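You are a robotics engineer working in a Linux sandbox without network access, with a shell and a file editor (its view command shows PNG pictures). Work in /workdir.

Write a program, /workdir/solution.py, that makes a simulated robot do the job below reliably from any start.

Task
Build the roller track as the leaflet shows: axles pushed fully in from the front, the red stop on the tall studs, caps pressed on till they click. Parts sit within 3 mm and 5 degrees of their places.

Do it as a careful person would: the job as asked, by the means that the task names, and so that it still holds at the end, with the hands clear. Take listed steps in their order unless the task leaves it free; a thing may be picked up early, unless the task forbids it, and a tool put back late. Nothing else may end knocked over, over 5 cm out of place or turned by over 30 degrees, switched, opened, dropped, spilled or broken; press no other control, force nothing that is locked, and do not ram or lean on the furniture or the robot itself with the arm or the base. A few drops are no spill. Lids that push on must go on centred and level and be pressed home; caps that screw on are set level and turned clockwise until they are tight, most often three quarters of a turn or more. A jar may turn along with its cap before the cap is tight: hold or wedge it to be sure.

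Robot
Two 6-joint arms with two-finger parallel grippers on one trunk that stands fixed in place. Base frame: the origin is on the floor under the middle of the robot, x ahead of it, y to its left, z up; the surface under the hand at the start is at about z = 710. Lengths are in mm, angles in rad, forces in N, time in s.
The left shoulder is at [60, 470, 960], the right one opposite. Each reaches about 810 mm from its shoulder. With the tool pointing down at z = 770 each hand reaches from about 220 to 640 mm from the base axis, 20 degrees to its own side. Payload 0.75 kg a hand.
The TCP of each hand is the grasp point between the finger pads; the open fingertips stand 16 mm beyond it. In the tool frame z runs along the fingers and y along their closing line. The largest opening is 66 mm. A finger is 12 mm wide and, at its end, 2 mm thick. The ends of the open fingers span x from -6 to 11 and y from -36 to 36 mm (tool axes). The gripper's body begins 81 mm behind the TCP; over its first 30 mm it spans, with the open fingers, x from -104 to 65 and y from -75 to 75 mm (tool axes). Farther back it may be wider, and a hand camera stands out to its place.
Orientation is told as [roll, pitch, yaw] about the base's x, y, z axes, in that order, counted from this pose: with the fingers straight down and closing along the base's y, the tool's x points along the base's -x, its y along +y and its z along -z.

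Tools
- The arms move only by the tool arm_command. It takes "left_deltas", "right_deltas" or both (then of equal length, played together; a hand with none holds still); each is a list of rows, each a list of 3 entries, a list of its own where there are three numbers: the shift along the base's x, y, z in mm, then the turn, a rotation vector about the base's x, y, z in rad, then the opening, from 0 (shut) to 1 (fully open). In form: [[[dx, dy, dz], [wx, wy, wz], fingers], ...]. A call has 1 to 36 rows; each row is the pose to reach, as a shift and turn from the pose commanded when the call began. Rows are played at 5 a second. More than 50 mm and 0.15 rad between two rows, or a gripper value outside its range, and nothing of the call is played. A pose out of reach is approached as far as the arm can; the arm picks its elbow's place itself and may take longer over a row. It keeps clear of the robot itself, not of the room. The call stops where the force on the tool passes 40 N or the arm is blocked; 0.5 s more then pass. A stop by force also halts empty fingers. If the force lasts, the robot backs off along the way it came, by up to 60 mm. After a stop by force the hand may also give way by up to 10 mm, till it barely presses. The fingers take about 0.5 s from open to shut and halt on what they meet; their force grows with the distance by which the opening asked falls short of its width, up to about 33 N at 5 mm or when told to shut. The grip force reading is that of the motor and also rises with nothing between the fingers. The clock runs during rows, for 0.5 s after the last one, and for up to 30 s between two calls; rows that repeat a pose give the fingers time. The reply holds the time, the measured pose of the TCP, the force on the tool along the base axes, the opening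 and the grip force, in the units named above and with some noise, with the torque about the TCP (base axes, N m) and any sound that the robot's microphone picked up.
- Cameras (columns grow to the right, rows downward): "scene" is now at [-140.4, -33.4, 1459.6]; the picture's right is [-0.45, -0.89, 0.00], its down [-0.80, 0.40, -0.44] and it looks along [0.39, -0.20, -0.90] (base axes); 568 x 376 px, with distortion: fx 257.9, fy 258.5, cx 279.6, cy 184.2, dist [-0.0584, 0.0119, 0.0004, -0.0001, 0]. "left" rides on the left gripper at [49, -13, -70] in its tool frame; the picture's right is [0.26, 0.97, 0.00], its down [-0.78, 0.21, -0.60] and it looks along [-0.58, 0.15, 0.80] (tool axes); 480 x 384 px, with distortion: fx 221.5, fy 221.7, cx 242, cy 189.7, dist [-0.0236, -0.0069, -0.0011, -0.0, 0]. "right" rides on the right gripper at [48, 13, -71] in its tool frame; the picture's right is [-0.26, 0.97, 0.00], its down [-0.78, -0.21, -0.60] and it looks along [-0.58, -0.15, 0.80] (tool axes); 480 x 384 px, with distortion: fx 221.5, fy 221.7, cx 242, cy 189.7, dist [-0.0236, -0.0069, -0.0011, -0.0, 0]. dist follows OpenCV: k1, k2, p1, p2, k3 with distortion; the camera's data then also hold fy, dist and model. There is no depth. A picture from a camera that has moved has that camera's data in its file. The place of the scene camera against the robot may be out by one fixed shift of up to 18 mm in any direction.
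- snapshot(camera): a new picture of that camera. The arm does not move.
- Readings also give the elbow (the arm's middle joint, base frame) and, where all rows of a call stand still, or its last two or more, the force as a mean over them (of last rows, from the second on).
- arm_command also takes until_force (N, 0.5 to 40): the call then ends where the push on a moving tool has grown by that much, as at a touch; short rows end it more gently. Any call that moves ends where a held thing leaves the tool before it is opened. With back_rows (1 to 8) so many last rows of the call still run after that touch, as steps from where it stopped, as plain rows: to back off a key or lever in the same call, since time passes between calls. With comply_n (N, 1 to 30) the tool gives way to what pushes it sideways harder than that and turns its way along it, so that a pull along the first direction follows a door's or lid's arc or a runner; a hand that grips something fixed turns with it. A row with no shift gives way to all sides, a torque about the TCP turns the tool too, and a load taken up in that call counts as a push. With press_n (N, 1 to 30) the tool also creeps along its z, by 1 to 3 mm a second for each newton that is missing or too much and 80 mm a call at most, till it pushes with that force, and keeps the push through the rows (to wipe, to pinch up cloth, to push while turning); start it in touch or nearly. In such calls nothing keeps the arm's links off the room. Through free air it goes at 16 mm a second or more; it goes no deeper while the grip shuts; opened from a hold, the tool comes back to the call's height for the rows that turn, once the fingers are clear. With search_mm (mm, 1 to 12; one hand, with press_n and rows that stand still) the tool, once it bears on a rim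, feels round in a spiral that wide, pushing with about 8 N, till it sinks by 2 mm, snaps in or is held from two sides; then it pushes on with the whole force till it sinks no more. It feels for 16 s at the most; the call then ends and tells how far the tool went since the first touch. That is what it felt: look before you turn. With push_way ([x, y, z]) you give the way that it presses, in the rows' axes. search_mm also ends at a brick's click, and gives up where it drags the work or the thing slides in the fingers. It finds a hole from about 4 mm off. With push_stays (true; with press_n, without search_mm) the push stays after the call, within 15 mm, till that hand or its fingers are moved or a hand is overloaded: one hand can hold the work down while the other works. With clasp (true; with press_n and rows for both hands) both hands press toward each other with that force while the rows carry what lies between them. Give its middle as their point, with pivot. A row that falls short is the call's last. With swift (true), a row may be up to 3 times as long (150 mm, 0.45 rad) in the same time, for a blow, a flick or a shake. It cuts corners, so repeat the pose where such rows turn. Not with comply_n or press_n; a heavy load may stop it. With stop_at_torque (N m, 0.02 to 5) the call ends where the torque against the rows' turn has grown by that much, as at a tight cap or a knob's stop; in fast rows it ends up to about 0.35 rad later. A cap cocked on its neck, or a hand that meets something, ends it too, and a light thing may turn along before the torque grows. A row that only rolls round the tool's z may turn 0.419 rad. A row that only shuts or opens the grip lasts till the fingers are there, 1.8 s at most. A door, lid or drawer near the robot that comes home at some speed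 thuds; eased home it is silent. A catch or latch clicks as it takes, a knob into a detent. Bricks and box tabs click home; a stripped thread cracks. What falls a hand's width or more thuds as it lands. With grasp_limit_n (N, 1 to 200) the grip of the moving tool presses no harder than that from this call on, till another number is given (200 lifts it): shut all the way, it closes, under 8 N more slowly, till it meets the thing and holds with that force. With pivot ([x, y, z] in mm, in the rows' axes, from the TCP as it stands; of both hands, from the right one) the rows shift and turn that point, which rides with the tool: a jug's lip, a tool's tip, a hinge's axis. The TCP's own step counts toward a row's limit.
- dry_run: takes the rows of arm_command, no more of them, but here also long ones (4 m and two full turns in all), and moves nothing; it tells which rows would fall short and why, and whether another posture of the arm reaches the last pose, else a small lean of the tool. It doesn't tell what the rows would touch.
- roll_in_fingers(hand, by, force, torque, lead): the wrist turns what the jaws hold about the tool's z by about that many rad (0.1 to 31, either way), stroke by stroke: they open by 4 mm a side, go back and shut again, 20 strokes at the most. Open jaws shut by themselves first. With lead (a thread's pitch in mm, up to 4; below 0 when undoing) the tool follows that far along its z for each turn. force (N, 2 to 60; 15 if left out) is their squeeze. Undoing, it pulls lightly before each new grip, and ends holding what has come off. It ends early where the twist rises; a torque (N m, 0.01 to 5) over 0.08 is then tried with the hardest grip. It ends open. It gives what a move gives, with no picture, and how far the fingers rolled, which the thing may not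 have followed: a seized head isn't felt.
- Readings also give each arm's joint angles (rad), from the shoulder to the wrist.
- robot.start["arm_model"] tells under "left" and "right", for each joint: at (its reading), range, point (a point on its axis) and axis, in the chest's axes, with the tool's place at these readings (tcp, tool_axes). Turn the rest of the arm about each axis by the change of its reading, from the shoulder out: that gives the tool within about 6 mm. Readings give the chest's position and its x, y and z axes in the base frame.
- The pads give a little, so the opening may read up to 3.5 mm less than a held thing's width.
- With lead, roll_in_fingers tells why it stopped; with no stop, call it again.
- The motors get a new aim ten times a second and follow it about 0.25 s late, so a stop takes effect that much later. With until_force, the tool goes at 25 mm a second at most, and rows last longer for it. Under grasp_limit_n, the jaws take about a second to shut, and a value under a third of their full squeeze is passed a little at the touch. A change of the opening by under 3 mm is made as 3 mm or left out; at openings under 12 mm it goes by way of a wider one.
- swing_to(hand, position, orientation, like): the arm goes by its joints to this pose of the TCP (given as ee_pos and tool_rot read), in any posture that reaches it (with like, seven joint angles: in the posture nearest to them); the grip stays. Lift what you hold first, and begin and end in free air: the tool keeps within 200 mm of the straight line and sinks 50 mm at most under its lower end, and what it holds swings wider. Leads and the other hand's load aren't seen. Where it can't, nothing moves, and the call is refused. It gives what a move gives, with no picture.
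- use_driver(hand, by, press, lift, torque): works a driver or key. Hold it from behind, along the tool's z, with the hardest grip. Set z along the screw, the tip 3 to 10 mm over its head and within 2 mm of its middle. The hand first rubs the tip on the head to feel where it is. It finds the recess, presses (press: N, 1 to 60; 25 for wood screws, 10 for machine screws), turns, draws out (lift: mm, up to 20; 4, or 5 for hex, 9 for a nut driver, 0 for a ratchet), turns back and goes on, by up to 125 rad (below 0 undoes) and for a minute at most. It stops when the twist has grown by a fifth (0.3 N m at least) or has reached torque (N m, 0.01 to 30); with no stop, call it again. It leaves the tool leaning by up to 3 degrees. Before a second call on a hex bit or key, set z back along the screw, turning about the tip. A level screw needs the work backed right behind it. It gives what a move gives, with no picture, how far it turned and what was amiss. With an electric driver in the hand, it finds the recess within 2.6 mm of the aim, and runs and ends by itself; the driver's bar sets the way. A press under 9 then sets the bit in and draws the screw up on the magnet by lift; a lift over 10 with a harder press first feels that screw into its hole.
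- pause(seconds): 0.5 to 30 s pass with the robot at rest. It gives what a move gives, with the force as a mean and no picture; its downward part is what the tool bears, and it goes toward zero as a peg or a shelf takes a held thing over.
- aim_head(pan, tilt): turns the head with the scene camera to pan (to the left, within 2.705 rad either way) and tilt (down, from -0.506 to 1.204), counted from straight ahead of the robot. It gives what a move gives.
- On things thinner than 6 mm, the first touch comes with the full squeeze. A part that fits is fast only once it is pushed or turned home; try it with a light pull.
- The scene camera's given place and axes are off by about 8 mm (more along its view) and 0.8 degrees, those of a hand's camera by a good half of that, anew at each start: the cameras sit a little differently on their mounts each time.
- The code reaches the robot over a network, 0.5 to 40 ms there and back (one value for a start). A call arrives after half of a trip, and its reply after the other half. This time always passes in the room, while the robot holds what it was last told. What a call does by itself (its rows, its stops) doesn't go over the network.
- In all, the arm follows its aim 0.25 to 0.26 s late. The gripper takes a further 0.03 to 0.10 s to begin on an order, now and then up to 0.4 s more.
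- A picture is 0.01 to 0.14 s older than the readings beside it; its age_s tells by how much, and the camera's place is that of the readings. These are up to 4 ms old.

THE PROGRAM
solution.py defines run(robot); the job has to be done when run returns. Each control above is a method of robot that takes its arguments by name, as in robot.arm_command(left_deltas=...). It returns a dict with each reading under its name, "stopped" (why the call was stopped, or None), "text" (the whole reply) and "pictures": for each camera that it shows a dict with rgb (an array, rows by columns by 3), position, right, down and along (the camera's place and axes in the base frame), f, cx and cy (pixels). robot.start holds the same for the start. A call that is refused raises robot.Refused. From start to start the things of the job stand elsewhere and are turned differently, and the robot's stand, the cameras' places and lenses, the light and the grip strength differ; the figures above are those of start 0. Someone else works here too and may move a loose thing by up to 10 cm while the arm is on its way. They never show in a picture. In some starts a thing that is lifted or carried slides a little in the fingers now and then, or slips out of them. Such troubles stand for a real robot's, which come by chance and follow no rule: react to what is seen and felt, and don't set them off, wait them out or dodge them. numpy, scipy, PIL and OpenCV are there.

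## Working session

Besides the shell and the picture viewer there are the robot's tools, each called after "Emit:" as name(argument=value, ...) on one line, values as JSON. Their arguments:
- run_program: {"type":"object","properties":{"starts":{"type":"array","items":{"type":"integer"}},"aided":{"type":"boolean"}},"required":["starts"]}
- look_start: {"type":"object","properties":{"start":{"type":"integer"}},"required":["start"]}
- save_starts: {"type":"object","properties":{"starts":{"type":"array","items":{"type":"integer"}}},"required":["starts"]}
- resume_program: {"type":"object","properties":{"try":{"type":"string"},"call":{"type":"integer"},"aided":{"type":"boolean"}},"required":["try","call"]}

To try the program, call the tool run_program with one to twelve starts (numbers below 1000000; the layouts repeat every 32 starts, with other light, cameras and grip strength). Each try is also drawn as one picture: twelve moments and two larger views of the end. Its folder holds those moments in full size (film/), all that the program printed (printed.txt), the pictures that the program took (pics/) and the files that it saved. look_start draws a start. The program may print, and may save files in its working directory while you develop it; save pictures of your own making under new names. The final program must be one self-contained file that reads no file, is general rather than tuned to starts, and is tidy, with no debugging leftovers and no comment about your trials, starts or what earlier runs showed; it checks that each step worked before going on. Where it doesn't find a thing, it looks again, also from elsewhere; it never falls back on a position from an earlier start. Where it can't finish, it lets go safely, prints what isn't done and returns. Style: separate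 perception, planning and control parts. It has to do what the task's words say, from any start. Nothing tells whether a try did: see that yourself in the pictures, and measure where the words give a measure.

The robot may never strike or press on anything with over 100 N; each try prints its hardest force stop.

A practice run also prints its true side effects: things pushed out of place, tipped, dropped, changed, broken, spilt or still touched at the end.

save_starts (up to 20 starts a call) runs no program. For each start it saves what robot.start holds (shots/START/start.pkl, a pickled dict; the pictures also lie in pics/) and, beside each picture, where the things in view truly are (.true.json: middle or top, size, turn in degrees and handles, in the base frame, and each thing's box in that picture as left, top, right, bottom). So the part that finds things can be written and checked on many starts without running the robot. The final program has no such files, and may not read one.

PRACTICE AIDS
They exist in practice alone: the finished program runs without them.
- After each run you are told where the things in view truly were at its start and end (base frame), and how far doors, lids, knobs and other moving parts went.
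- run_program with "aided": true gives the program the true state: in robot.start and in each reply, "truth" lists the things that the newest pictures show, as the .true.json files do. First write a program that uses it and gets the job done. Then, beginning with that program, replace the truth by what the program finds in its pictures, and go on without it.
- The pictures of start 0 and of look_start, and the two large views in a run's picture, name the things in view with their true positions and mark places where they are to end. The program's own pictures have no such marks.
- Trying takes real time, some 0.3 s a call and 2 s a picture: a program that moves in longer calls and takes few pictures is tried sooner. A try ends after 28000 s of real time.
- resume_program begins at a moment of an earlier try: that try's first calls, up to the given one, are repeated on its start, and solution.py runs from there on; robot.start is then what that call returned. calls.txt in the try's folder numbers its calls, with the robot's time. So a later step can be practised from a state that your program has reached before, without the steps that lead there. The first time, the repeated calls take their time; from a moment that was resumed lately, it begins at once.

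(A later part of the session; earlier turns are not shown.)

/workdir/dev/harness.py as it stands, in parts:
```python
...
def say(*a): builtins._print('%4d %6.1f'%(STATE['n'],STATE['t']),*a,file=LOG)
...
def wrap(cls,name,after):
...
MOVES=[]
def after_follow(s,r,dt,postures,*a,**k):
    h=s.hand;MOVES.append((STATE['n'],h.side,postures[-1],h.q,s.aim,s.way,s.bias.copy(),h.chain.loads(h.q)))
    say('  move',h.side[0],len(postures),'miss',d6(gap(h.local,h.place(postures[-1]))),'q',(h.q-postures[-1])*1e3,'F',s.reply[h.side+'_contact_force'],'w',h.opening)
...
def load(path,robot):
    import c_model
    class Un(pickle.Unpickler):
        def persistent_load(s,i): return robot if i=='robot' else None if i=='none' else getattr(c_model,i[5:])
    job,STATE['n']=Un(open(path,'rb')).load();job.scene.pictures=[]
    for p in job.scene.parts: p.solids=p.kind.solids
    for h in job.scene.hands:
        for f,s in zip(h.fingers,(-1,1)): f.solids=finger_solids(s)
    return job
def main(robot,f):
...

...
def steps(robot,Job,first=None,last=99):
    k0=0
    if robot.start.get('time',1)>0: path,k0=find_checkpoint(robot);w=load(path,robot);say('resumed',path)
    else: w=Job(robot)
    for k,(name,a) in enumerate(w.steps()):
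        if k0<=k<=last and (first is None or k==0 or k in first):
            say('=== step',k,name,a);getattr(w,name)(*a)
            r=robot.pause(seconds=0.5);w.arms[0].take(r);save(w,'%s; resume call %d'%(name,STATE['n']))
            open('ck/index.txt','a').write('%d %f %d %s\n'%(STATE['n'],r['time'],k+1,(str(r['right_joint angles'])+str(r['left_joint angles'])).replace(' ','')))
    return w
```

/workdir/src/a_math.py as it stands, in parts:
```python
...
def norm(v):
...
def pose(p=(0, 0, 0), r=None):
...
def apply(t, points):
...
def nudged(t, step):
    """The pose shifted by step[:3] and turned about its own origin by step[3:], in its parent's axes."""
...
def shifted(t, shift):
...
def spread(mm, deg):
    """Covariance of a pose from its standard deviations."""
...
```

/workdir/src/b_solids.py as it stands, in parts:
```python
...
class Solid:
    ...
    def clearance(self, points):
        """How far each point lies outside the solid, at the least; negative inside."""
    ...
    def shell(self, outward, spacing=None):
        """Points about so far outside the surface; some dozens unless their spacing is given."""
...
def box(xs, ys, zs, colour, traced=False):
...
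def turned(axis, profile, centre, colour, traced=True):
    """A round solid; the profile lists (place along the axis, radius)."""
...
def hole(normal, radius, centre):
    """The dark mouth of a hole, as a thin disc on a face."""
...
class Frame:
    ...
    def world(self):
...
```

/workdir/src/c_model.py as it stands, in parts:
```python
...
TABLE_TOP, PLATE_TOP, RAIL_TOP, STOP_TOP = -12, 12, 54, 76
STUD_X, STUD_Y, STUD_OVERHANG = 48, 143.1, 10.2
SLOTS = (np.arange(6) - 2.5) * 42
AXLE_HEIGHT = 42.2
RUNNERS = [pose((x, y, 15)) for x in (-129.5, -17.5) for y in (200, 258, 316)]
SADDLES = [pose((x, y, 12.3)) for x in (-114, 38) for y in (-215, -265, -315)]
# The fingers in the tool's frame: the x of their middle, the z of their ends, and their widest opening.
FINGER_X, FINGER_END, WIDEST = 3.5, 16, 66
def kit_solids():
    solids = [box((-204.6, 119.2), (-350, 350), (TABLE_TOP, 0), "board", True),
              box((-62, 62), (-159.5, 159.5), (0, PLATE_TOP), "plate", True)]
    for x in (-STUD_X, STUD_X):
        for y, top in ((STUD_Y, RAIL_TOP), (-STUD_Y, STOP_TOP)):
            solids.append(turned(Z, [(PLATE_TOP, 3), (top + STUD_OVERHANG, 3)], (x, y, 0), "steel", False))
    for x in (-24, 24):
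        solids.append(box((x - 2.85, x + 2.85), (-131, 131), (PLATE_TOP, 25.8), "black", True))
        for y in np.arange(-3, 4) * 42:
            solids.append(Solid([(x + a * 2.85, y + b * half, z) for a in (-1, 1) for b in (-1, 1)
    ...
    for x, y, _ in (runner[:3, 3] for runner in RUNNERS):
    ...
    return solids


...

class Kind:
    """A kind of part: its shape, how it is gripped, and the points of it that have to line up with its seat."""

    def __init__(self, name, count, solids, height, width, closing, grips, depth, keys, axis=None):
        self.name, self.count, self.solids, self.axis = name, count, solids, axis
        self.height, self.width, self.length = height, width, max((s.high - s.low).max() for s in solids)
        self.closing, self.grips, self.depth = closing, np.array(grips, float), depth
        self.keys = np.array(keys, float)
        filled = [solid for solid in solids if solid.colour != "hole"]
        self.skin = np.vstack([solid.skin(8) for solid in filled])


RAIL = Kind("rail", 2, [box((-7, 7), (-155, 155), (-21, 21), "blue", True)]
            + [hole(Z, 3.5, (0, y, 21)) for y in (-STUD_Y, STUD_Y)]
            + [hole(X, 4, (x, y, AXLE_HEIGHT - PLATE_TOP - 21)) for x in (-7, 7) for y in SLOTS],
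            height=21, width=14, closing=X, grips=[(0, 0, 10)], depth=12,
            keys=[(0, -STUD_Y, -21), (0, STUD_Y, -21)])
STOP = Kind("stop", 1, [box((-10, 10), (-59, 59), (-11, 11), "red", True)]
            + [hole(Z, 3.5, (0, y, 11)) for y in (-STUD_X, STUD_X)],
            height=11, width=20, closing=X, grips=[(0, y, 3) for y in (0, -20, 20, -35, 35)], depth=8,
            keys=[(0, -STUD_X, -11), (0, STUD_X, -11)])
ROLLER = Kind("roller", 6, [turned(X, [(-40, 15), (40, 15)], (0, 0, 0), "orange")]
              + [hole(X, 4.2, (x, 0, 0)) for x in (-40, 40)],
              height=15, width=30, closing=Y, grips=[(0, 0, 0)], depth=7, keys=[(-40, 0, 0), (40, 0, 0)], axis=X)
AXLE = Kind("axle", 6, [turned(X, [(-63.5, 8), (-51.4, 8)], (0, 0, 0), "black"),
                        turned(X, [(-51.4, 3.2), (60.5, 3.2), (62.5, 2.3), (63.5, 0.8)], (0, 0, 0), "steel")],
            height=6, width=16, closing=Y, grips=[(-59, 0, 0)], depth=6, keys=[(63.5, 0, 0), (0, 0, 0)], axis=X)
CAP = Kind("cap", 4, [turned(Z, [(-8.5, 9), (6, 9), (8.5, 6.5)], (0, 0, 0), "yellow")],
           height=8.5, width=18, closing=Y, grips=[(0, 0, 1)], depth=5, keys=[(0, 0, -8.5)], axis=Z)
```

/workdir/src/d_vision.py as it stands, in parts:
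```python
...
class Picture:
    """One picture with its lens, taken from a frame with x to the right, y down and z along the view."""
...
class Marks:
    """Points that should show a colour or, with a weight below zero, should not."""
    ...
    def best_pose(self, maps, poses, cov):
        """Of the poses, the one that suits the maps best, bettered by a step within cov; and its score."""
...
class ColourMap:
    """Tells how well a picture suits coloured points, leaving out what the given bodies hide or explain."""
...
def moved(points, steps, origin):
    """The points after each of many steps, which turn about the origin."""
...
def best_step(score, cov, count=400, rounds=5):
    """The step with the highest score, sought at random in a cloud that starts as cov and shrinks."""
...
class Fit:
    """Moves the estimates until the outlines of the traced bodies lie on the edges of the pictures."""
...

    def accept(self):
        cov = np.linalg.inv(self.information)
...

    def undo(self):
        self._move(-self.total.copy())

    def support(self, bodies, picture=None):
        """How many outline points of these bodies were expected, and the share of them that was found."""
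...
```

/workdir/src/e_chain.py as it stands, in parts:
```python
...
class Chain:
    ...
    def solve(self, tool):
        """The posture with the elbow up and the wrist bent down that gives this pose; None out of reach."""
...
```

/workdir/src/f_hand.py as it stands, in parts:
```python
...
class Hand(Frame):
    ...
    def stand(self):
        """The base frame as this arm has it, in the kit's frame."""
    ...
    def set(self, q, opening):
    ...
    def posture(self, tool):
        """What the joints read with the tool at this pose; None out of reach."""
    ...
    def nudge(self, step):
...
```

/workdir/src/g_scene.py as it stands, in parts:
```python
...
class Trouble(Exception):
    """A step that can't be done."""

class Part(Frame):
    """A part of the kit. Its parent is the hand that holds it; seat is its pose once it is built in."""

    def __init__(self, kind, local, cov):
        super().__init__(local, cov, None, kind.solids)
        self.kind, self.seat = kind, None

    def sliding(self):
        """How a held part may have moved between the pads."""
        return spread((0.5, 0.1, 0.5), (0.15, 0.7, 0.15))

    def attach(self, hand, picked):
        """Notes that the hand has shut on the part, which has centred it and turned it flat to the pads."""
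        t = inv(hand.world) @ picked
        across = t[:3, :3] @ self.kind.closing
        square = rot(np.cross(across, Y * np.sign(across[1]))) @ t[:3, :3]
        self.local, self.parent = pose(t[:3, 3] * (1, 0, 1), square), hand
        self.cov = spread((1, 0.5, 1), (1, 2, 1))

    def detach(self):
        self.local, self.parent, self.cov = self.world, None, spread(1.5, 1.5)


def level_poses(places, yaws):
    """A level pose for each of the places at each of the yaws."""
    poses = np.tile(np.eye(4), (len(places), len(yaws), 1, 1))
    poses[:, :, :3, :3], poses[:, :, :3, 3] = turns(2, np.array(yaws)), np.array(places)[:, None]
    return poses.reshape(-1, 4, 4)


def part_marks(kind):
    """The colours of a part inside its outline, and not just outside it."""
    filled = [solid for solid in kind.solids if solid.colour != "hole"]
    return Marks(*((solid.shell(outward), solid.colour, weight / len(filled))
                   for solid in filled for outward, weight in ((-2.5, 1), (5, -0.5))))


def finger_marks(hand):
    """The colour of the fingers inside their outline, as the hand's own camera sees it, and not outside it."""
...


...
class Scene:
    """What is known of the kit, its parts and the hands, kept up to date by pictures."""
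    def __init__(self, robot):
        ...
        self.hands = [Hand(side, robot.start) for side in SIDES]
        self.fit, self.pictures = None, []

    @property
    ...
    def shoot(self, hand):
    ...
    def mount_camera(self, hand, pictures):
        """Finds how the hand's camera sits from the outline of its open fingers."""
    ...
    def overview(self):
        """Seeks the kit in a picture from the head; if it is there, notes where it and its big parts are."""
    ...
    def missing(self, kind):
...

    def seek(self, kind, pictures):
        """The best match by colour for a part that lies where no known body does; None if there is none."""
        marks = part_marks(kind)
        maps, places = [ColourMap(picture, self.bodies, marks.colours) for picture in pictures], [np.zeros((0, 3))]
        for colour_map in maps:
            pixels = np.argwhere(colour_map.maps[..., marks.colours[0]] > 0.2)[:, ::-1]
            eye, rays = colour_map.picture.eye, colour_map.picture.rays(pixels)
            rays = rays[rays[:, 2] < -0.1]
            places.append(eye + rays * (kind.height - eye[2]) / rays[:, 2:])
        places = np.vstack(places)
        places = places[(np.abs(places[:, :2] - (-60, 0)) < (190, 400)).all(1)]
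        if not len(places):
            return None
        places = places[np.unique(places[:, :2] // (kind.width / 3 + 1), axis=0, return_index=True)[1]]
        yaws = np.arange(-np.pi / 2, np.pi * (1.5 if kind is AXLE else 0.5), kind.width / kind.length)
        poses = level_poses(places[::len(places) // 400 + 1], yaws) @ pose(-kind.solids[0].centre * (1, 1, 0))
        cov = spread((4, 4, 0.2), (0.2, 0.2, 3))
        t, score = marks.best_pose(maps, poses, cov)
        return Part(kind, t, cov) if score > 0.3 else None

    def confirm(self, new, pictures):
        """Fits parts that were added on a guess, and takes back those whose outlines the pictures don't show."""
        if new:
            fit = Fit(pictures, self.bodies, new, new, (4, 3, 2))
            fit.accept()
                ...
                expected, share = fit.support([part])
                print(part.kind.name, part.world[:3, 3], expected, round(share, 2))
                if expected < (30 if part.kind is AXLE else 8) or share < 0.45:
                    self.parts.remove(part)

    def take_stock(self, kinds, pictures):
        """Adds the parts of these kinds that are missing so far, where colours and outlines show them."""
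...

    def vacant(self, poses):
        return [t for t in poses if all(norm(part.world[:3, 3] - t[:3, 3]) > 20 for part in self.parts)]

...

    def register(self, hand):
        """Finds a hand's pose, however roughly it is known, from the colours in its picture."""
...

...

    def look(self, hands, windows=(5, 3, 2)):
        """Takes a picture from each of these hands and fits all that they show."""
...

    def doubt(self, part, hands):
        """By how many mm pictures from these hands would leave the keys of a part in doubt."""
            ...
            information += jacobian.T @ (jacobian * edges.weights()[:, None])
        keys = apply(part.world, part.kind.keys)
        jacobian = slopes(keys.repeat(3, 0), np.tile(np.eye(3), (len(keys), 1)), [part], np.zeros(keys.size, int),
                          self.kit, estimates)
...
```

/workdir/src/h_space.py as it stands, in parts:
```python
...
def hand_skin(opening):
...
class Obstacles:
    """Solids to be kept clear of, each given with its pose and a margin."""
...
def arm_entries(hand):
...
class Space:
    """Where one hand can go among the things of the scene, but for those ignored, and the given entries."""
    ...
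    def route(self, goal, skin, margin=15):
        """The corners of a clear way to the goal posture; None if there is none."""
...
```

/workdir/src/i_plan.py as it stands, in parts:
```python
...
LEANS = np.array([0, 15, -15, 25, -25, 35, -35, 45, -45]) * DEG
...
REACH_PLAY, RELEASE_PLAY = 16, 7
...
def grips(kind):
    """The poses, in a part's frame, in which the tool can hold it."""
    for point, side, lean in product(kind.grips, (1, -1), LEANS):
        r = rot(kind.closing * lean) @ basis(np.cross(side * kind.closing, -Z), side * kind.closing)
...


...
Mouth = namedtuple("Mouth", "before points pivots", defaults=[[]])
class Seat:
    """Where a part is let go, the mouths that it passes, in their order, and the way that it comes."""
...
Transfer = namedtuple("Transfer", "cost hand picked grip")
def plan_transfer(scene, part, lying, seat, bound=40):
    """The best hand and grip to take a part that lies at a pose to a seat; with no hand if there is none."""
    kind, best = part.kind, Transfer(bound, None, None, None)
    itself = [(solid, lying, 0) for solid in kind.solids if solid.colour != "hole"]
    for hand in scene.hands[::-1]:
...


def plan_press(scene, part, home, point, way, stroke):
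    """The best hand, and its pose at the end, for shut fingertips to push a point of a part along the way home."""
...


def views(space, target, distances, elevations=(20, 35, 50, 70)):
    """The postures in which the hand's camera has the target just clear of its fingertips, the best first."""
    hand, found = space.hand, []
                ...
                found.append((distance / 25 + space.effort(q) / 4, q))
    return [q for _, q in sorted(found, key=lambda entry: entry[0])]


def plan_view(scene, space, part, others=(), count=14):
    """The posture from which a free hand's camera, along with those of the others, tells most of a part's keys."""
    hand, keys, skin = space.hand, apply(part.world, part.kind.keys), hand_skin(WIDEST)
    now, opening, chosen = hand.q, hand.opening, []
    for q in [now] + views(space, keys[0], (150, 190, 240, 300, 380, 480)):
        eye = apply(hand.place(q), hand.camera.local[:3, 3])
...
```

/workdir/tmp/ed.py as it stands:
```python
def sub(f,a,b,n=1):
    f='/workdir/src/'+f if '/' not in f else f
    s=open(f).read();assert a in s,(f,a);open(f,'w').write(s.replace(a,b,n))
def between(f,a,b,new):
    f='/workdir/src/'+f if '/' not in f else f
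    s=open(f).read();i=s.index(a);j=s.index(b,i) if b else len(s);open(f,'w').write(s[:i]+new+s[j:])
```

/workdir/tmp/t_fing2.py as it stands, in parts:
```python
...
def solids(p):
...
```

View /workdir/tmp/m.jpg

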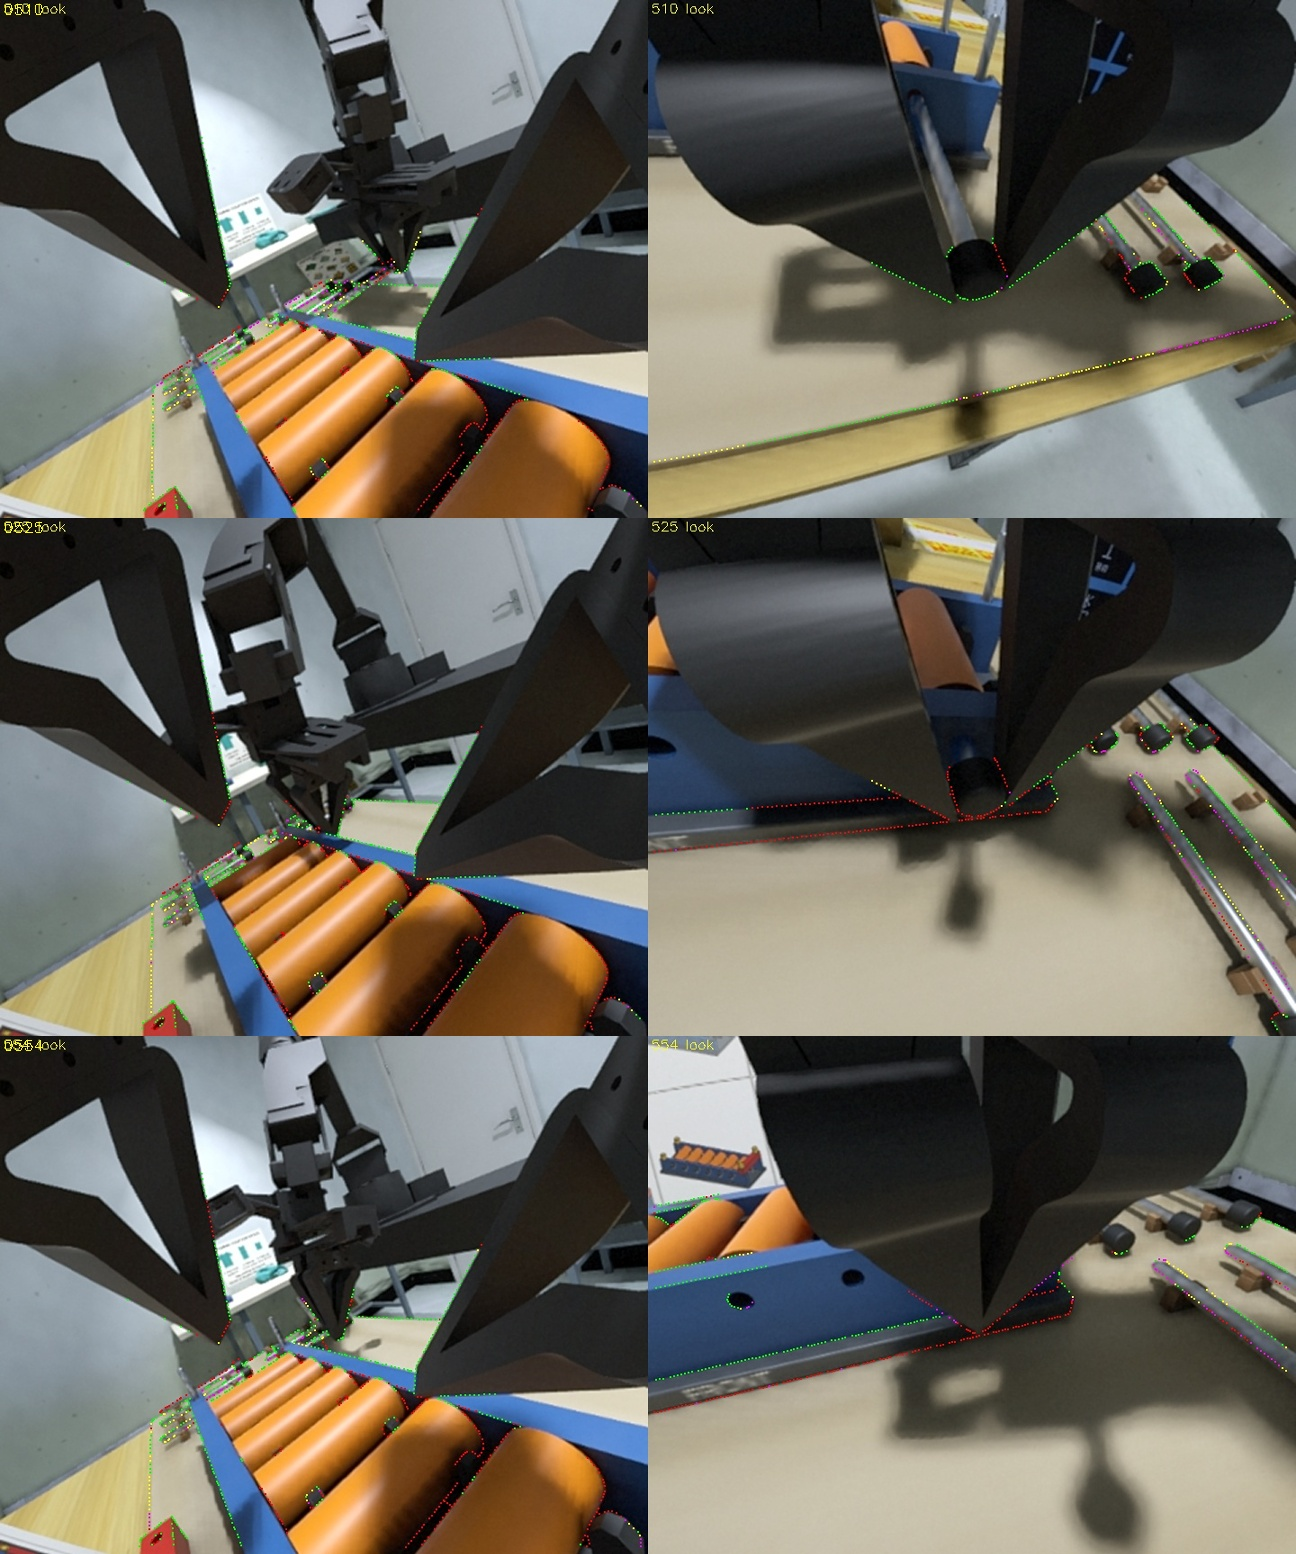

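```bash
cd /workdir; cp -r src tmp/src_ctx3; cat > tmp/e1.py <<'E'
from ed import *
# ---- model: resting poses
between('c_model.py','class Kind:',None,'''class Kind:
    """A kind of part: its shape, how it rests, how it is gripped, and the points that have to line up with its seat."""

    def __init__(self, name, count, solids, rest, width, closing, grips, depth, keys, axis=None):
        self.name, self.count, self.solids, self.axis = name, count, solids, axis
        self.rest, self.width, self.length = rest, width, max((s.high - s.low).max() for s in solids)
        self.closing, self.grips, self.depth = closing, np.array(grips, float), depth
        self.keys = np.array(keys, float)
        self.filled = [solid for solid in solids if solid.colour != "hole"]
        self.skin = np.vstack([solid.skin(8) for solid in self.filled])


RAIL = Kind("rail", 2, [box((-7, 7), (-155, 155), (-21, 21), "blue", True)]
            + [hole(Z, 3.5, (0, y, 21)) for y in (-STUD_Y, STUD_Y)]
            + [hole(X, 4, (x, y, AXLE_HEIGHT - PLATE_TOP - 21)) for x in (-7, 7) for y in SLOTS],
            rest=pose(21 * Z), width=14, closing=X, grips=[(0, 0, 10)], depth=12,
            keys=[(0, -STUD_Y, -21), (0, STUD_Y, -21)])
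STOP = Kind("stop", 1, [box((-10, 10), (-59, 59), (-11, 11), "red", True)]
            + [hole(Z, 3.5, (0, y, 11)) for y in (-STUD_X, STUD_X)],
            rest=pose(11 * Z), width=20, closing=X, grips=[(0, y, 3) for y in (0, -20, 20, -35, 35)], depth=8,
            keys=[(0, -STUD_X, -11), (0, STUD_X, -11)])
ROLLER = Kind("roller", 6, [turned(X, [(-40, 15), (40, 15)], (0, 0, 0), "orange")]
              + [hole(X, 4.2, (x, 0, 0)) for x in (-40, 40)],
              rest=pose(15 * Z), width=30, closing=Y, grips=[(0, 0, 0)], depth=7, keys=[(-40, 0, 0), (40, 0, 0)], axis=X)
AXLE = Kind("axle", 6, [turned(X, [(-63.5, 8), (-51.4, 8)], (0, 0, 0), "black"),
                        turned(X, [(-51.4, 3.2), (60.5, 3.2), (62.5, 2.3), (63.5, 0.8)], (0, 0, 0), "steel")],
            rest=pose(5.8 * Z, rot(2.45 * DEG * Y)), width=16, closing=Y, grips=[(-59, 0, 0)], depth=6,
            keys=[(63.5, 0, 0), (0, 0, 0)], axis=X)
CAP = Kind("cap", 4, [turned(Z, [(-8.5, 9), (6, 9), (8.5, 6.5)], (0, 0, 0), "yellow")],
           rest=pose(8.5 * Z), width=18, closing=Y, grips=[(0, 0, 1)], depth=5, keys=[(0, 0, -8.5)], axis=Z)
KINDS = (ROLLER, RAIL, STOP, CAP, AXLE)
''')
sub('c_model.py','''    solids = [box((-204.6, 119.2), (-350, 350), (TABLE_TOP, 0), "board", True),
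              box((-62, 62), (-159.5, 159.5), (0, PLATE_TOP), "plate", True)]''','''    solids = [BOARD, box((-62, 62), (-159.5, 159.5), (0, PLATE_TOP), "plate", True)]''')
sub('c_model.py','''AXLE_HEIGHT = 42.2
''','''AXLE_HEIGHT = 42.2
BOARD = box((-204.6, 119.2), (-350, 350), (TABLE_TOP, 0), "board", True)
''')
# ---- scene
between('g_scene.py','class Part(Frame):','def level_poses','''class Part(Frame):
    """A part of the kit. Its parent is the hand that holds it; seat is its pose once it is built in."""

    def __init__(self, kind, local, cov):
        super().__init__(local, cov, None, kind.solids)
        self.kind, self.seat = kind, None

    @property
    def keys(self):
        return apply(self.world, self.kind.keys)

    def about_pads(self, cov):
        """The covariance of a held part's pose, given that of its point between the pads."""
        lever = np.eye(6)
        lever[:3, 3:] = np.cross(self.local[:3, 3] - (FINGER_X, 0, 10), np.eye(3))
        return lever @ cov @ lever.T

    def sliding(self, mm):
        """How a held part may have moved between the pads."""
        return self.about_pads(spread((mm, 0.1, mm), (0.15, 1.4 * mm, 0.15)))

    def attach(self, hand, picked):
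        """Notes that the hand has shut on the part, which has centred it and turned it flat to the pads."""
        t = inv(hand.world) @ picked
        across = t[:3, :3] @ self.kind.closing
        square = rot(np.cross(across, Y * np.sign(across[1]))) @ t[:3, :3]
        grip = min(apply(t, self.kind.grips), key=norm)
        self.local, self.parent = pose(grip * (1, 0, 1) + square @ t[:3, :3].T @ (t[:3, 3] - grip), square), hand
        self.cov = self.about_pads(spread((1, 0.5, 1), (1, 2, 1)))

    def detach(self):
        self.local, self.parent, self.cov = self.world, None, spread(1.5, 1.5)


''')
between('g_scene.py','def part_marks','def finger_marks','''def part_marks(kind):
    """The colours of a part inside its outline, and not just outside it."""
    return Marks(*((solid.shell(outward), solid.colour, weight / len(kind.filled))
                   for solid in kind.filled for outward, weight in ((-2.5, 1), (5, -0.5))))


''')
sub('g_scene.py','''        self.fit, self.pictures = None, []
''','''        self.fit, self.pictures, self.last_seen = None, [], {}
''')
between('g_scene.py','    def seek(self','    def confirm','''    def seek(self, kind, pictures):
        """The best match by colour for a part that lies where no known body does; None if there is none."""
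        marks, middle = part_marks(kind), apply(kind.rest, kind.solids[0].centre)
        maps, places = [ColourMap(picture, self.bodies, marks.colours) for picture in pictures], [np.zeros((0, 3))]
        for colour_map, level in product(maps, (0, TABLE_TOP)):
            pixels = np.argwhere(colour_map.maps[..., marks.colours[0]] > 0.2)[:, ::-1]
            eye, rays = colour_map.picture.eye, colour_map.picture.rays(pixels)
            rays = rays[rays[:, 2] < -0.1]
            beneath = eye + rays * (level + middle[2] - eye[2]) / rays[:, 2:] - middle[2] * Z
            on_board = ((beneath > BOARD.low) & (beneath < BOARD.high))[:, :2].all(1)
            places.append(beneath[on_board == (level == 0)])
        places = np.vstack(places)
        places = places[(np.abs(places[:, :2] - (-60, 0)) < (200, 450)).all(1)]
        if not len(places):
            return None
        places = places[np.unique(places[:, :2] // (kind.width / 3 + 1), axis=0, return_index=True)[1]]
        yaws = np.arange(-np.pi / 2, np.pi * (1.5 if kind is AXLE else 0.5), kind.width / kind.length)
        poses = level_poses(places[::len(places) // 400 + 1], yaws) @ shifted(kind.rest, -middle * (1, 1, 0))
        cov = spread((4, 4, 0.2), (0.2, 0.2, 3))
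        t, score = marks.best_pose(maps, poses, cov)
        print("seek", kind.name, t[:3, 3], round(score, 2))  # dev
        return Part(kind, t, cov) if score > 0.3 else None

''')
sub('g_scene.py','''round(share, 2))
''','''round(share, 2))  # dev
''')
between('g_scene.py','    def vacant','    def register','''    def vacant(self, kind, poses):
        """Those of the poses at which a part of this kind would be clear of the loose parts and of its like."""
        others = [apply(part.world, part.kind.skin) for part in self.parts
                  if part.parent is None and (part.seat is None or part.kind is kind)]
        taken = cKDTree(np.vstack(others + [1e4 * Z]))
        return [t for t in poses if taken.query(apply(t, kind.skin))[0].min() > 8]

    def check_saddles(self, pictures):
        """Adds the axles that lie in their saddles."""
        new = [Part(AXLE, t, spread((2, 1, 0.5), 0.5)) for t in self.vacant(AXLE, SADDLES)]
        self.parts += new
        self.confirm(new, pictures)

''')
between('g_scene.py','    def look(self','    def doubt','''    def look(self, hands, windows=(5, 3, 2), sliding=0.5):
        """Takes a picture from each of these hands and fits all that they show; held parts may have slid so far."""
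        self.pictures = [self.shoot(hand) for hand in hands]
        for part in self.parts:
            part.cov = part.cov + (spread(0.05, 0.03) if part.parent is None else part.sliding(sliding))
        for hand in self.hands:
            hand.cov[hand.WANDER, hand.WANDER] += spread(0.2, 0.05)
        self.jolt(0.05)
        self.fit = Fit(self.pictures, self.bodies, self.traced, self.hands + self.parts, windows)
        self.fit.accept([part for part in self.parts if self.fit.support([part])[1] < 0.3])

    def jolt(self, mm):
        """Allows for the board having slid on the table by about so much."""
        for hand in self.hands:
            hand.cov[hand.STAND, hand.STAND] += spread((mm, mm, 0), (0, 0, mm / 5))

    def seen(self, part):
        """Whether the last look showed the part's outline where it is thought to be."""
        expected, share = self.fit.support([part])
        return expected >= 8 and share >= 0.4

    def relocate(self, part, cov):
        """Seeks a part in the last look's pictures, within cov of where it was thought to be; tells if it was found."""
        marks, (expected, share) = part_marks(part.kind), self.fit.support([part])
        others = [body for body in self.bodies if body is not part]
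        maps = [ColourMap(picture, others, marks.colours, 1.5) for picture in self.pictures]
        turn = np.kron(np.eye(2), part.parent.world[:3, :3] if part.parent else np.eye(3))
        points, known = apply(part.world, marks.points), part.cov
        step, score = best_step(lambda steps: marks.score(maps, moved(points, steps @ turn.T, part.world[:3, 3])), cov)
        part.cov = cov
        fit = Fit(self.pictures, self.bodies, [part], [part], (8, 5, 3, 2), {part: step})
        count, better = fit.support([part])
        print("relocate", part.kind.name, expected, round(share, 2), "->", count, round(better, 2), "score", round(score, 2), fit.total[:3], fit.total[3:] / DEG)  # dev
        if better >= max(0.45, share + 0.1) and count * better >= 15:
            fit.accept()
            return True
        fit.undo()
        part.cov = known
        return False

    def load(self, hand):
        return next((part for part in self.parts if part.parent is hand), None)

    def lose(self, part):
        """Forgets a part that isn't where it was thought to be."""
        self.parts.remove(part)
        self.last_seen[part.kind.name] = part.world

    def read(self, reply):
        """Takes in the robot's readings. Fingers that have shut all the way have lost what they held."""
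        for hand in self.hands:
            hand.read(reply)
        for part in [part for part in self.parts if part.parent and part.parent.opening < 2]:
            self.lose(part)
            raise Trouble(f"the {part.kind.name} slipped out of the fingers")

''')
sub('g_scene.py','''        keys = apply(part.world, part.kind.keys)
        jacobian = slopes''','''        keys = part.keys
        jacobian = slopes''')
between('d_vision.py','    def accept(self)','    def undo','''    def accept(self, rejected=()):
        """Keeps the new estimates, but for the rejected ones."""
        cov = np.linalg.inv(self.information)
        for estimate, at in zip(self.estimates, self.slices):
            if estimate in rejected:
                estimate.nudge(-self.total[at])
            else:
                estimate.cov = (cov[at, at] + cov[at, at].T) / 2

''')
# ---- plan
sub('i_plan.py','product(kind.grips, (1, -1), LEANS)','product(kind.grips, (1,) if kind is CAP else (1, -1), LEANS)')
sub('i_plan.py','[(solid, lying, 0) for solid in kind.solids if solid.colour != "hole"]','[(solid, lying, 0) for solid in kind.filled]')
sub('i_plan.py','space.hand, apply(part.world, part.kind.keys), hand_skin(WIDEST)','space.hand, part.keys, hand_skin(WIDEST)')
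sub('i_plan.py','''def plan_press(''','''def plan_relay(scene, parts, spots, seat, bound):
    """The best way to bring one of the parts to a spot from which it can go on to the seat: (transfer, part, spot)."""
    best = None
    for spot in spots:
        second = plan_transfer(scene, parts[0], spot.pose, seat, bound - 1)
        for part in parts if second.hand else ():
            first = plan_transfer(scene, part, part.world, spot, bound - second.cost)
            if first.hand:
                bound, best = first.cost + second.cost - 1, (first, part, spot)
    return best


def plan_press(''')
sub('i_plan.py','''    return [q for _, q in sorted(found, key=lambda entry: entry[0])]
''','''    return sorted(found, key=lambda entry: entry[0])
''')
sub('i_plan.py','"""The postures in which the hand\'s camera has the target just clear of its fingertips, the best first."""','"""Each (cost, posture) in which the hand\'s camera has the target just clear of its fingertips, the best first."""')
sub('i_plan.py','for q in [now] + views(space,','for _, q in [(0, now)] + views(space,')
E
PYTHONPATH=tmp python3 tmp/e1.py
cat > src/j_arm.py <<'E'
from i_plan import *


class Arm:
    """Drives one hand. Its joints rest short of their aims, by their sag and friction; the aims make up for that."""

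    STIFFNESS = np.array([500, 265, 370, 100, 170, 100])

    def __init__(self, robot, scene, hand):
        self.robot, self.scene, self.hand = robot, scene, hand
        self.aim, self.opening, self.synced = hand.q.copy(), WIDEST, False
        self.way, self.bias = np.ones(6), np.zeros((2, 6))
        self.reply, self.clicks = robot.start, 0

    @property
    def force(self):
        """The force with which the tool presses, in the kit's axes."""
        return -self.hand.stand[:3, :3] @ self.reply[self.hand.side + "_contact_force"]

    def lead(self, q, way):
        """How far the aims lie from the joints when these have just moved the given ways (1 or -1)."""
        loads = self.hand.chain.loads(q)
        sag = loads * [0, 3.5, 1.8, 8, 8, 0] + [0, 0.5, 0, 0, 0, 0]
        friction = np.array([2.3, 4 + 2.2 * abs(loads[1]), 5, 3.5, 3.5, 3.5])
        return (way * friction - sag) / 1000 + np.where(way > 0, *self.bias)

    def take(self, reply, aim):
        """Notes the reply to a command that was to end at this aim."""
        self.reply, self.aim = reply, aim
        heard = [line for line in reply["text"].splitlines() if line.startswith("heard")]
        self.clicks += any("snap" in line or "click" in line for line in heard)
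        if reply["stopped"]:
            self.aim, self.synced = np.array(reply[self.hand.side + "_joint angles"])[JOINTS], False
            self.scene.jolt(2)
        self.scene.read(reply)
        if reply["stopped"]:
            raise Trouble(f"the {self.hand.side} arm was stopped: {reply['stopped']}")

    def swing(self, q):
        """Sets the aim outright, in free air."""
        tool = self.hand.chain.pose(q)
        angles = Rotation.from_matrix(tool[:3, :3] * (-1, 1, -1)).as_euler("xyz")
        self.synced = True
        self.take(self.robot.swing_to(hand=self.hand.side, position=tool[:3, 3].tolist(), orientation=angles.tolist(),
                                      like=np.insert(q, 2, 0).tolist()), q)

    def play(self, aims):
        """Sends the joints' aims, one for each row unless they lie far apart."""
        fine = []
        for before, aim in zip([self.aim] + aims, aims):
            step = gap(self.hand.chain.pose(aim), self.hand.chain.pose(before))
            fine += list(np.linspace(before, aim, int(max(norm(step[:3]) / 44, norm(step[3:]) / 0.135)) + 2)[1:])
        for at in range(0, len(fine), 36):
            start, chunk = self.hand.chain.pose(self.aim), fine[at:at + 36]
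            steps = [gap(self.hand.chain.pose(aim), start).tolist() for aim in chunk]
            rows = [[step[:3], step[3:], self.opening / WIDEST] for step in steps]
            self.take(self.robot.arm_command(**{self.hand.side + "_deltas": rows}), chunk[-1])

    def follow(self, postures, free=True):
        """Moves through postures, one for each row. In free air, how far they are missed is learnt."""
        aims, before = [], self.hand.q
        for q in postures:
            moving = np.abs(q - before) > 0.0012
            self.way, before = np.where(moving, np.sign(q - before), self.way), np.where(moving, q, before)
            aims.append(q + self.lead(q, self.way))
        self.play(aims)
        if free and self.synced:
            miss = np.clip(postures[-1] - self.hand.q, -0.01, 0.01)
            self.bias += miss * np.where([self.way > 0, self.way < 0], 0.25, 0.12)

    def line(self, tool, shares):
        """The postures at these shares of the straight way to a pose."""
        step = gap(tool, self.hand.local)
        postures = [self.hand.posture(nudged(self.hand.local, step * share)) for share in shares]
        if any(q is None for q in postures) or np.abs(np.diff([self.hand.q] + postures, axis=0)).max() > 1:
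            raise Trouble("a place is out of reach")
        return np.array(postures)

    def move(self, tool, speed=20, free=True):
        """Moves the tool straight to a pose, by so many mm a row at the most."""
        step = gap(tool, self.hand.local)
        count = int(max(norm(step[:3]) / speed, norm(step[3:]) / (0.005 * speed))) + 1
        self.follow(self.line(tool, np.arange(1, count + 1) / count), free)

    def sway(self, way, mouth):
        """Two joint steps that move the points at a mouth by 1 mm across the way. They spare the sticky shoulder."""
        hand, across = self.hand, np.linalg.svd([way])[2][1:].T
        jacobian = np.kron(np.eye(2), hand.stand[:3, :3]) @ hand.chain.jacobian(hand.q)
        rows = [(np.eye(3) - 0.7 * np.outer(way, way)) @ (jacobian[:3] + np.cross(jacobian[3:].T, lever).T)
                for lever in np.array(mouth.points + mouth.pivots) - hand.local[:3, 3]]
        wanted = np.vstack([across] * len(mouth.points) + [0 * across] * (len(mouth.pivots) + 2))
        return np.linalg.lstsq(np.vstack(rows + [np.diag([25, 3000, 25, 15, 15, 15])]), wanted, rcond=None)[0].T

    def feel(self, tool, way, mouth, radius):
        """Moves the tool slowly to a pose, circling at first, so that what it holds slips off the rim of a mouth."""
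        rows = np.arange(1, 21)
        angles, radii = rows * np.pi / 3, radius * np.interp(rows, (0, 2, 16, 18), (0, 1, 1, 0))
        circles = (radii * [np.cos(angles), np.sin(angles)]).T @ self.sway(way, mouth)
        self.follow(self.line(tool, np.interp(rows, (0, 3, 17, 20), (0, 0.25, 0.75, 1))) + circles, False)

    def grip(self, opening):
        self.opening = float(np.clip(opening, 0, WIDEST))
        self.play([self.aim])

    def push(self, tool, force):
        """Aims at a pose and beyond it, so far that the tool would press there with this force."""
        q = self.line(tool, [1])[0]
        give = self.hand.chain.jacobian(q)[:3].T @ (force @ self.hand.stand[:3, :3]) / 1000 / self.STIFFNESS
        self.way = np.where(give > 0, 1.0, -1.0)
        self.play(list(np.linspace(self.aim, q + give + self.lead(q, np.clip(give / 0.004, -1, 1)), 4)[1:]))

    def bear(self, tool, way, limit):
        """Presses ever harder along the way, and not across it, till a click, the limit, or the pose is well passed."""
        tool = shifted(self.hand.local, way * ((tool - self.hand.local)[:3, 3] @ way))
        asked, clicks = np.zeros(3), self.clicks
        for count in range(16):
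            felt = self.force @ way
            beyond = (self.hand.local - tool)[:3, 3] @ way
            print("   bear", asked, self.force, round(beyond, 1), self.clicks - clicks)  # dev
            if self.clicks > clicks or beyond > 4 or count and felt >= limit:
                break
            asked += way * np.clip(limit - felt, 2, 6) - (0.4 if count else 0) * (self.force - felt * way)
            self.push(tool, asked)
        return beyond
E
cat > src/k_robot.py <<'E'
from j_arm import *


class Worker:
    """Both arms and the cameras together: going places, looking, taking hold and letting go."""

    def __init__(self, robot):
        self.robot, self.scene = robot, Scene(robot)
        self.arms = [Arm(robot, self.scene, hand) for hand in self.scene.hands]

    def arm_of(self, hand):
        return self.arms[self.scene.hands.index(hand)]

    def other(self, arm):
        return self.arms[1 - self.arms.index(arm)]

    def skin(self, arm):
        part = self.scene.load(arm.hand)
        held = [] if part is None else [apply(part.local, part.kind.skin)]
        return np.vstack([hand_skin(arm.hand.opening)] + held)

    def space(self, arm):
        return Space(self.scene, arm.hand, arm_entries(self.other(arm).hand))

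    def rest_posture(self, arm):
        return arm.hand.chain.solve(pose((330, 340 if arm is self.arms[0] else -420, 1010), np.diag([-1.0, 1, -1])))

    def try_travel(self, arm, goal):
        """Goes to a posture by a clear way, if there is one."""
        space, skin = self.space(arm), self.skin(arm)
        corners = space.route(goal, skin) if space.clearance(goal, skin, 1) > 0 else None
        if corners is None:
            return False
        postures = []
        for a, b in zip([arm.hand.q] + corners, corners):
            if np.abs(a - b).max() > 1e-6:
                line = space.between(a, b, 25, 0.085)
                share = np.arange(1, len(line) + 1) / len(line)
                postures += [a + (b - a) * s for s in share * share * (3 - 2 * share)]
        if postures:
            arm.follow(postures)
        if not arm.synced:
            arm.swing(arm.aim)
        return True

    def travel(self, arm, goal):
        """Goes to a posture, sending the other arm to its rest if that is in the way."""
        if goal is not None and not self.try_travel(arm, goal):
            self.try_travel(self.other(arm), self.rest_posture(self.other(arm)))
            goal = goal if self.try_travel(arm, goal) else None
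        if goal is None:
            raise Trouble("no clear way was found")

    def make_room(self, arm, tools):
        """Sends the other arm to its rest if it is in the way of the hand at any of these poses."""
        other, skin = self.other(arm), self.skin(arm)
        obstacles = Obstacles(arm_entries(other.hand))
        if any(obstacles.clearance(apply(tool, skin), 5) < 5 for tool in tools):
            self.try_travel(other, self.rest_posture(other))

    def open_hand(self, arm):
        if arm.opening < WIDEST:
            arm.grip(WIDEST)

    def back_off(self, arm):
        """Draws an empty hand back from whatever it is close to, and opens it."""
        if self.scene.load(arm.hand) is None:
            for _ in range(3):
                if self.space(arm).clearance(arm.hand.q, hand_skin(WIDEST), 8) < 8:
                    arm.move(shifted(arm.hand.local @ pose(-18 * Z), 6 * Z), 10, False)
            self.open_hand(arm)

    def survey(self):
        """Finds the kit and its parts, and how each arm and camera really stands."""
        scene = self.scene
        shots = [[Picture(hand.lens, hand.camera)] for hand in scene.hands]
        for arm, pictures in zip(self.arms, shots):
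            arm.swing(self.rest_posture(arm))
            pictures.append(scene.shoot(arm.hand))
        for pan in (None, -0.4, 0, -0.8, 0.4):
            if pan is not None:
                self.robot.aim_head(pan=pan, tilt=1.0)
            if scene.overview():
                break
        else:
            raise Trouble("the kit was not found")
        for arm, pictures, side in zip(self.arms, shots, (1, -1)):
            hand, known = arm.hand, False
            for target, distance in (((-50, 90), 330), ((-40, 230), 260), ((-60, 60), 250)):
                space = self.space(arm)
                options = views(space, np.array([target[0], target[1] * side, 0]), (distance, distance + 60), (50, 65))
                if not any(space.clearance(q, self.skin(arm), 50) >= 50 and self.try_travel(arm, q) for _, q in options):
                    continue
                if known:
                    scene.look([hand], (10, 6, 4, 3, 2))
                else:
                    pictures.append(scene.shoot(hand))
                    known = scene.mount_camera(hand, pictures) and scene.register(hand)
                if known:
                    scene.take_stock((ROLLER, RAIL, STOP, CAP), scene.pictures)
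                    scene.check_saddles(scene.pictures)
            if not known:
                raise Trouble(f"the {hand.side} camera did not find the kit")
            self.travel(arm, self.rest_posture(arm))
        for kind in KINDS:
            self.search(kind)

    def view(self, target, distances, elevations=(50, 70)):
        """Looks at a place from above, with whichever empty hand does that best; tells whether one could."""
        options = [(cost, arm, q) for arm in self.arms if self.scene.load(arm.hand) is None
                   for cost, q in views(self.space(arm), np.asarray(target, float), distances, elevations)]
        for _, arm, q in sorted(options, key=lambda option: option[0])[:60]:
            if Space(self.scene, arm.hand).clearance(q, hand_skin(WIDEST), 45) >= 45:
                self.open_hand(arm)
                self.make_room(arm, [arm.hand.place(q)])
                if self.try_travel(arm, q):
                    self.scene.look([arm.hand], (10, 6, 4, 3, 2))
                    return True
        return False

    def search(self, kind):
        """Looks over the board from one place after another, till no part of this kind is missing."""
        scene = self.scene
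        last = scene.last_seen.get(kind.name, np.eye(4))[:3, 3] * (1, 1, 0)
        places = sorted(product((-150, 40), (-280, -100, 100, 280), (0,)), key=lambda place: norm(place - last))
        for place, distance in [(last, 290)] + [(place, 240) for place in places]:
            if scene.missing(kind) and self.view(place, (distance, distance + 50, distance + 100)):
                scene.take_stock((kind,), scene.pictures)

    def follow_up(self, part, planned):
        """Makes sure that a part to be picked still lies about where it was when the pick was planned."""
        print("target", part.kind.name, "%d/%.2f" % self.scene.fit.support([part]), gap(part.world, planned)[:3])  # dev
        if not self.scene.seen(part) and not self.scene.relocate(part, spread((8, 8, 1), (1, 1, 8))):
            self.scene.lose(part)
            raise Trouble(f"the {part.kind.name} is no longer where it was")
        if np.abs(part.keys - apply(planned, part.kind.keys)).max() > 9:
            raise Trouble(f"the {part.kind.name} has moved")

    def pick(self, part, transfer):
        arm, kind, planned = self.arm_of(transfer.hand), part.kind, part.world
        relative = inv(planned) @ transfer.picked

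        def tool(back):
            return part.world @ relative @ transfer.grip @ pose(-back * Z)

        self.open_hand(arm)
        self.make_room(arm, [tool(0), tool(30)])
        self.travel(arm, arm.hand.posture(tool(55)))
        part.cov = part.cov + spread((1.5, 1.5, 0.2), (0.2, 0.2, 1))
        self.scene.look([arm.hand], (8, 5, 3, 2))
        self.follow_up(part, planned)
        arm.move(tool(28))
        self.scene.look([arm.hand])
        self.follow_up(part, planned)
        arm.opening = kind.width + REACH_PLAY
        for back, speed in ((6, 10), (0, 6)):
            arm.move(tool(back), speed)
            self.scene.look([arm.hand])
            print("close", "%d/%.2f" % self.scene.fit.support([part]), gap(arm.hand.local, tool(back))[:3])  # dev
        arm.grip(0)
        if abs(arm.hand.opening - kind.width + 1) > 4:
            arm.grip(kind.width + REACH_PLAY)
            raise Trouble(f"the fingers missed the {kind.name}")
        part.attach(arm.hand, part.world @ relative)
        arm.move(shifted(arm.hand.local, 25 * Z), 10)
        self.look_at_load(arm, [arm.hand], (8, 5, 3, 2), 1.5)
        return arm

    def look_at_load(self, arm, hands, windows=(5, 3, 2), sliding=0.5):
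        """Looks, and seeks the held part anew if it isn't where the fingers had it."""
        part = self.scene.load(arm.hand)
        self.scene.look(hands, windows, sliding)
        if not self.scene.seen(part) and sliding > 0.2:
            self.scene.relocate(part, part.sliding(6))

    def watch(self, arm, goal):
        """Brings the other hand's camera to where it sees the held part best on its way to the goal."""
        part, watcher, hand = self.scene.load(arm.hand), self.other(arm), arm.hand
        entries, now = arm_entries(hand), hand.q
        hand.set(arm.line(goal @ inv(part.local), [1])[0], hand.opening)
        entries += arm_entries(hand)
        hand.set(now, hand.opening)
        self.open_hand(watcher)
        return any(self.try_travel(watcher, q)
                   for q in plan_view(self.scene, Space(self.scene, watcher.hand, entries), part, [hand]))

    def release(self, arm):
        part = self.scene.load(arm.hand)
        arm.grip(part.kind.width + RELEASE_PLAY)
        part.detach()
        arm.move(arm.hand.local @ pose(-30 * Z), 10)
        self.open_hand(arm)
        self.scene.look(self.scene.hands)
        if not self.scene.seen(part):
            self.scene.relocate(part, spread(4, 5))
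E
cat > src/l_job.py <<'E'
from k_robot import *

ATTEMPTS = 8


class Job(Worker):
    """Builds the track in the leaflet's order."""

    def loose(self, kind):
        return [part for part in self.scene.parts if part.kind is kind and part.seat is None]

    def built(self, kind):
        return [part for part in self.scene.parts if part.kind is kind and part.seat is not None]

    def misfit(self, part, goal, way):
        """How far the part's keys are behind the goal along the way, and how far aside of it, at the most."""
        offsets = part.keys - apply(goal, part.kind.keys)
        print("keys", offsets.ravel())  # dev
        return (offsets @ -way).max(), np.linalg.norm(np.cross(offsets, way), axis=1).max()

    def approach(self, arm, seat):
        """Brings the held part before a seat, under the other hand's eye; gives the pose that it is to end in."""
        part = self.scene.load(arm.hand)
        for _ in range(4):
            grip, (_, goal) = inv(part.local), seat.best(Space(self.scene, arm.hand), part.kind, inv(part.local))
            if goal is None:
                return None
            before = shifted(goal, -seat.stroke * seat.way)
            self.make_room(arm, [goal @ grip, before @ grip])
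            self.travel(arm, arm.hand.posture(before @ grip))
            self.watch(arm, goal)
            self.look_at_load(arm, self.scene.hands, (8, 5, 3, 2), 1.5)
            if np.abs(apply(grip @ part.local, part.kind.keys) - part.kind.keys).max() < 5:
                break
        return goal

    def enter(self, arm, seat, goal, mouth):
        """Lines the held part up with a mouth and feels it in."""
        part, way, first = self.scene.load(arm.hand), seat.way, mouth is seat.mouths[0]
        sliding = 0.1 if part.kind is AXLE and not first else 0.5
        for attempt in range(5):
            for before in (7, 3, 3, 3, 3) if first else (3,):
                target = shifted(goal, -(mouth.before + before) * way)
                arm.move(target @ inv(part.local), 6 if first else 10, first)
                self.look_at_load(arm, self.scene.hands, sliding=sliding)
                lag, aside = self.misfit(part, target, way)
                if before < 4 and aside < 1.6 and abs(lag) < 2:
                    break
            target = shifted(goal, -(mouth.before - 6.5) * way)
            arm.feel(target @ inv(part.local), way, mouth, 1.5 + 0.5 * min(attempt, 2))
            self.look_at_load(arm, self.scene.hands, sliding=2 * sliding)
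            if self.misfit(part, target, way)[0] < 2.8:
                return
            print("BLOCKED", part.kind.name, mouth.before, attempt, arm.force)  # dev
            self.scene.jolt(0.5)
        raise Trouble(f"the {part.kind.name} would not go in")

    def insert(self, arm, seat, goal):
        """Takes the held part from before a seat into it; if that fails, takes it back out."""
        part, way = self.scene.load(arm.hand), seat.way
        try:
            for mouth in seat.mouths:
                self.enter(arm, seat, goal, mouth)
            for before in (3, 0.5, 0):
                if self.misfit(part, goal, way)[0] > max(before + 1, 2):
                    arm.move(shifted(goal, -before * way) @ inv(part.local), 8, False)
                    self.look_at_load(arm, self.scene.hands, sliding=0.1 if part.kind is AXLE else 0.5)
            if self.misfit(part, goal, way)[0] > 4:
                raise Trouble(f"the {part.kind.name} would not go down")
        except Trouble:
            if self.scene.load(arm.hand):
                arm.move(shifted(arm.hand.local, -way * (seat.stroke - self.misfit(part, goal, way)[0])), 8, False)
            raise

    def spots(self, kind):
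        """The places where a part can be put down for a while."""
        if kind is ROLLER:
            poses = RUNNERS
        elif kind is AXLE:
            poses = SADDLES
        else:
            yaws = (0, np.pi / 2) if kind is STOP else (0,)
            poses = level_poses(list(product((-110, -150), (0,) if kind is RAIL else (0, 60, 120), (0,))), yaws) @ kind.rest
        return [Seat(t) for t in self.scene.vacant(kind, poses)]

    def put_down(self, arm, spots):
        """Sets the held part down on the best of these spots."""
        part, space = self.scene.load(arm.hand), Space(self.scene, arm.hand)
        for spot in sorted(spots, key=lambda spot: spot.best(space, part.kind, inv(part.local))[0]):
            if (goal := self.approach(arm, spot)) is not None:
                self.insert(arm, spot, goal)
                self.release(arm)
                return
        raise Trouble(f"there is no place to put the {part.kind.name} down")

    def fetch(self, kind, seat):
        """Gets a part into a hand that can take it to the seat, by way of another place if need be."""
        self.search(kind)
        parts = self.loose(kind)
        if not parts:
            raise Trouble(f"a {kind.name} can't be found")
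        transfer, part = Transfer(40, None, None, None), None
        for candidate in parts:
            if (plan := plan_transfer(self.scene, candidate, candidate.world, seat, transfer.cost)).hand:
                transfer, part = plan, candidate
        print("direct", transfer.cost, transfer.hand and transfer.hand.side)  # dev
        spots = self.spots(kind)
        if kind is ROLLER:
            cradles = [self.cradle(y) for y in SLOTS[3:] if abs(y - seat.pose[1, 3]) > 20]
            spots += [cradle for cradle in cradles if self.scene.vacant(kind, [cradle.pose])]
        if transfer.cost > 16 and (relay := plan_relay(self.scene, parts, spots, seat, transfer.cost - 2)):
            first, part, spot = relay
            print("relay", first.cost, first.hand.side, spot.pose[:3, 3])  # dev
            self.put_down(self.pick(part, first), [spot])
            transfer = plan_transfer(self.scene, part, part.world, seat)
        if transfer.hand is None:
            raise Trouble(f"no {kind.name} can be brought to its place")
        return self.pick(part, transfer)

    def place(self, kind, seat):
        """Puts a part into a seat, unless one is there; gives that part."""
        for part in self.built(kind):
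            if norm((part.seat - seat.pose)[:3, 3]) < 20:
                return part
        arm = next((arm for arm in self.arms if self.scene.load(arm.hand)), None) or self.fetch(kind, seat)
        part, goal = self.scene.load(arm.hand), self.approach(arm, seat)
        if goal is None:
            self.put_down(arm, self.spots(kind))
            raise Trouble(f"the {kind.name} needs another grip")
        self.insert(arm, seat, goal)
        self.release(arm)
        lag, aside = self.misfit(part, goal, seat.way)
        print("placed", kind.name, "%d/%.2f" % self.scene.fit.support([part]), round(lag, 1), round(aside, 1))  # dev
        if lag > 4 or aside > 4:
            raise Trouble(f"the {kind.name} did not stay in its place")
        part.seat = goal
        return part

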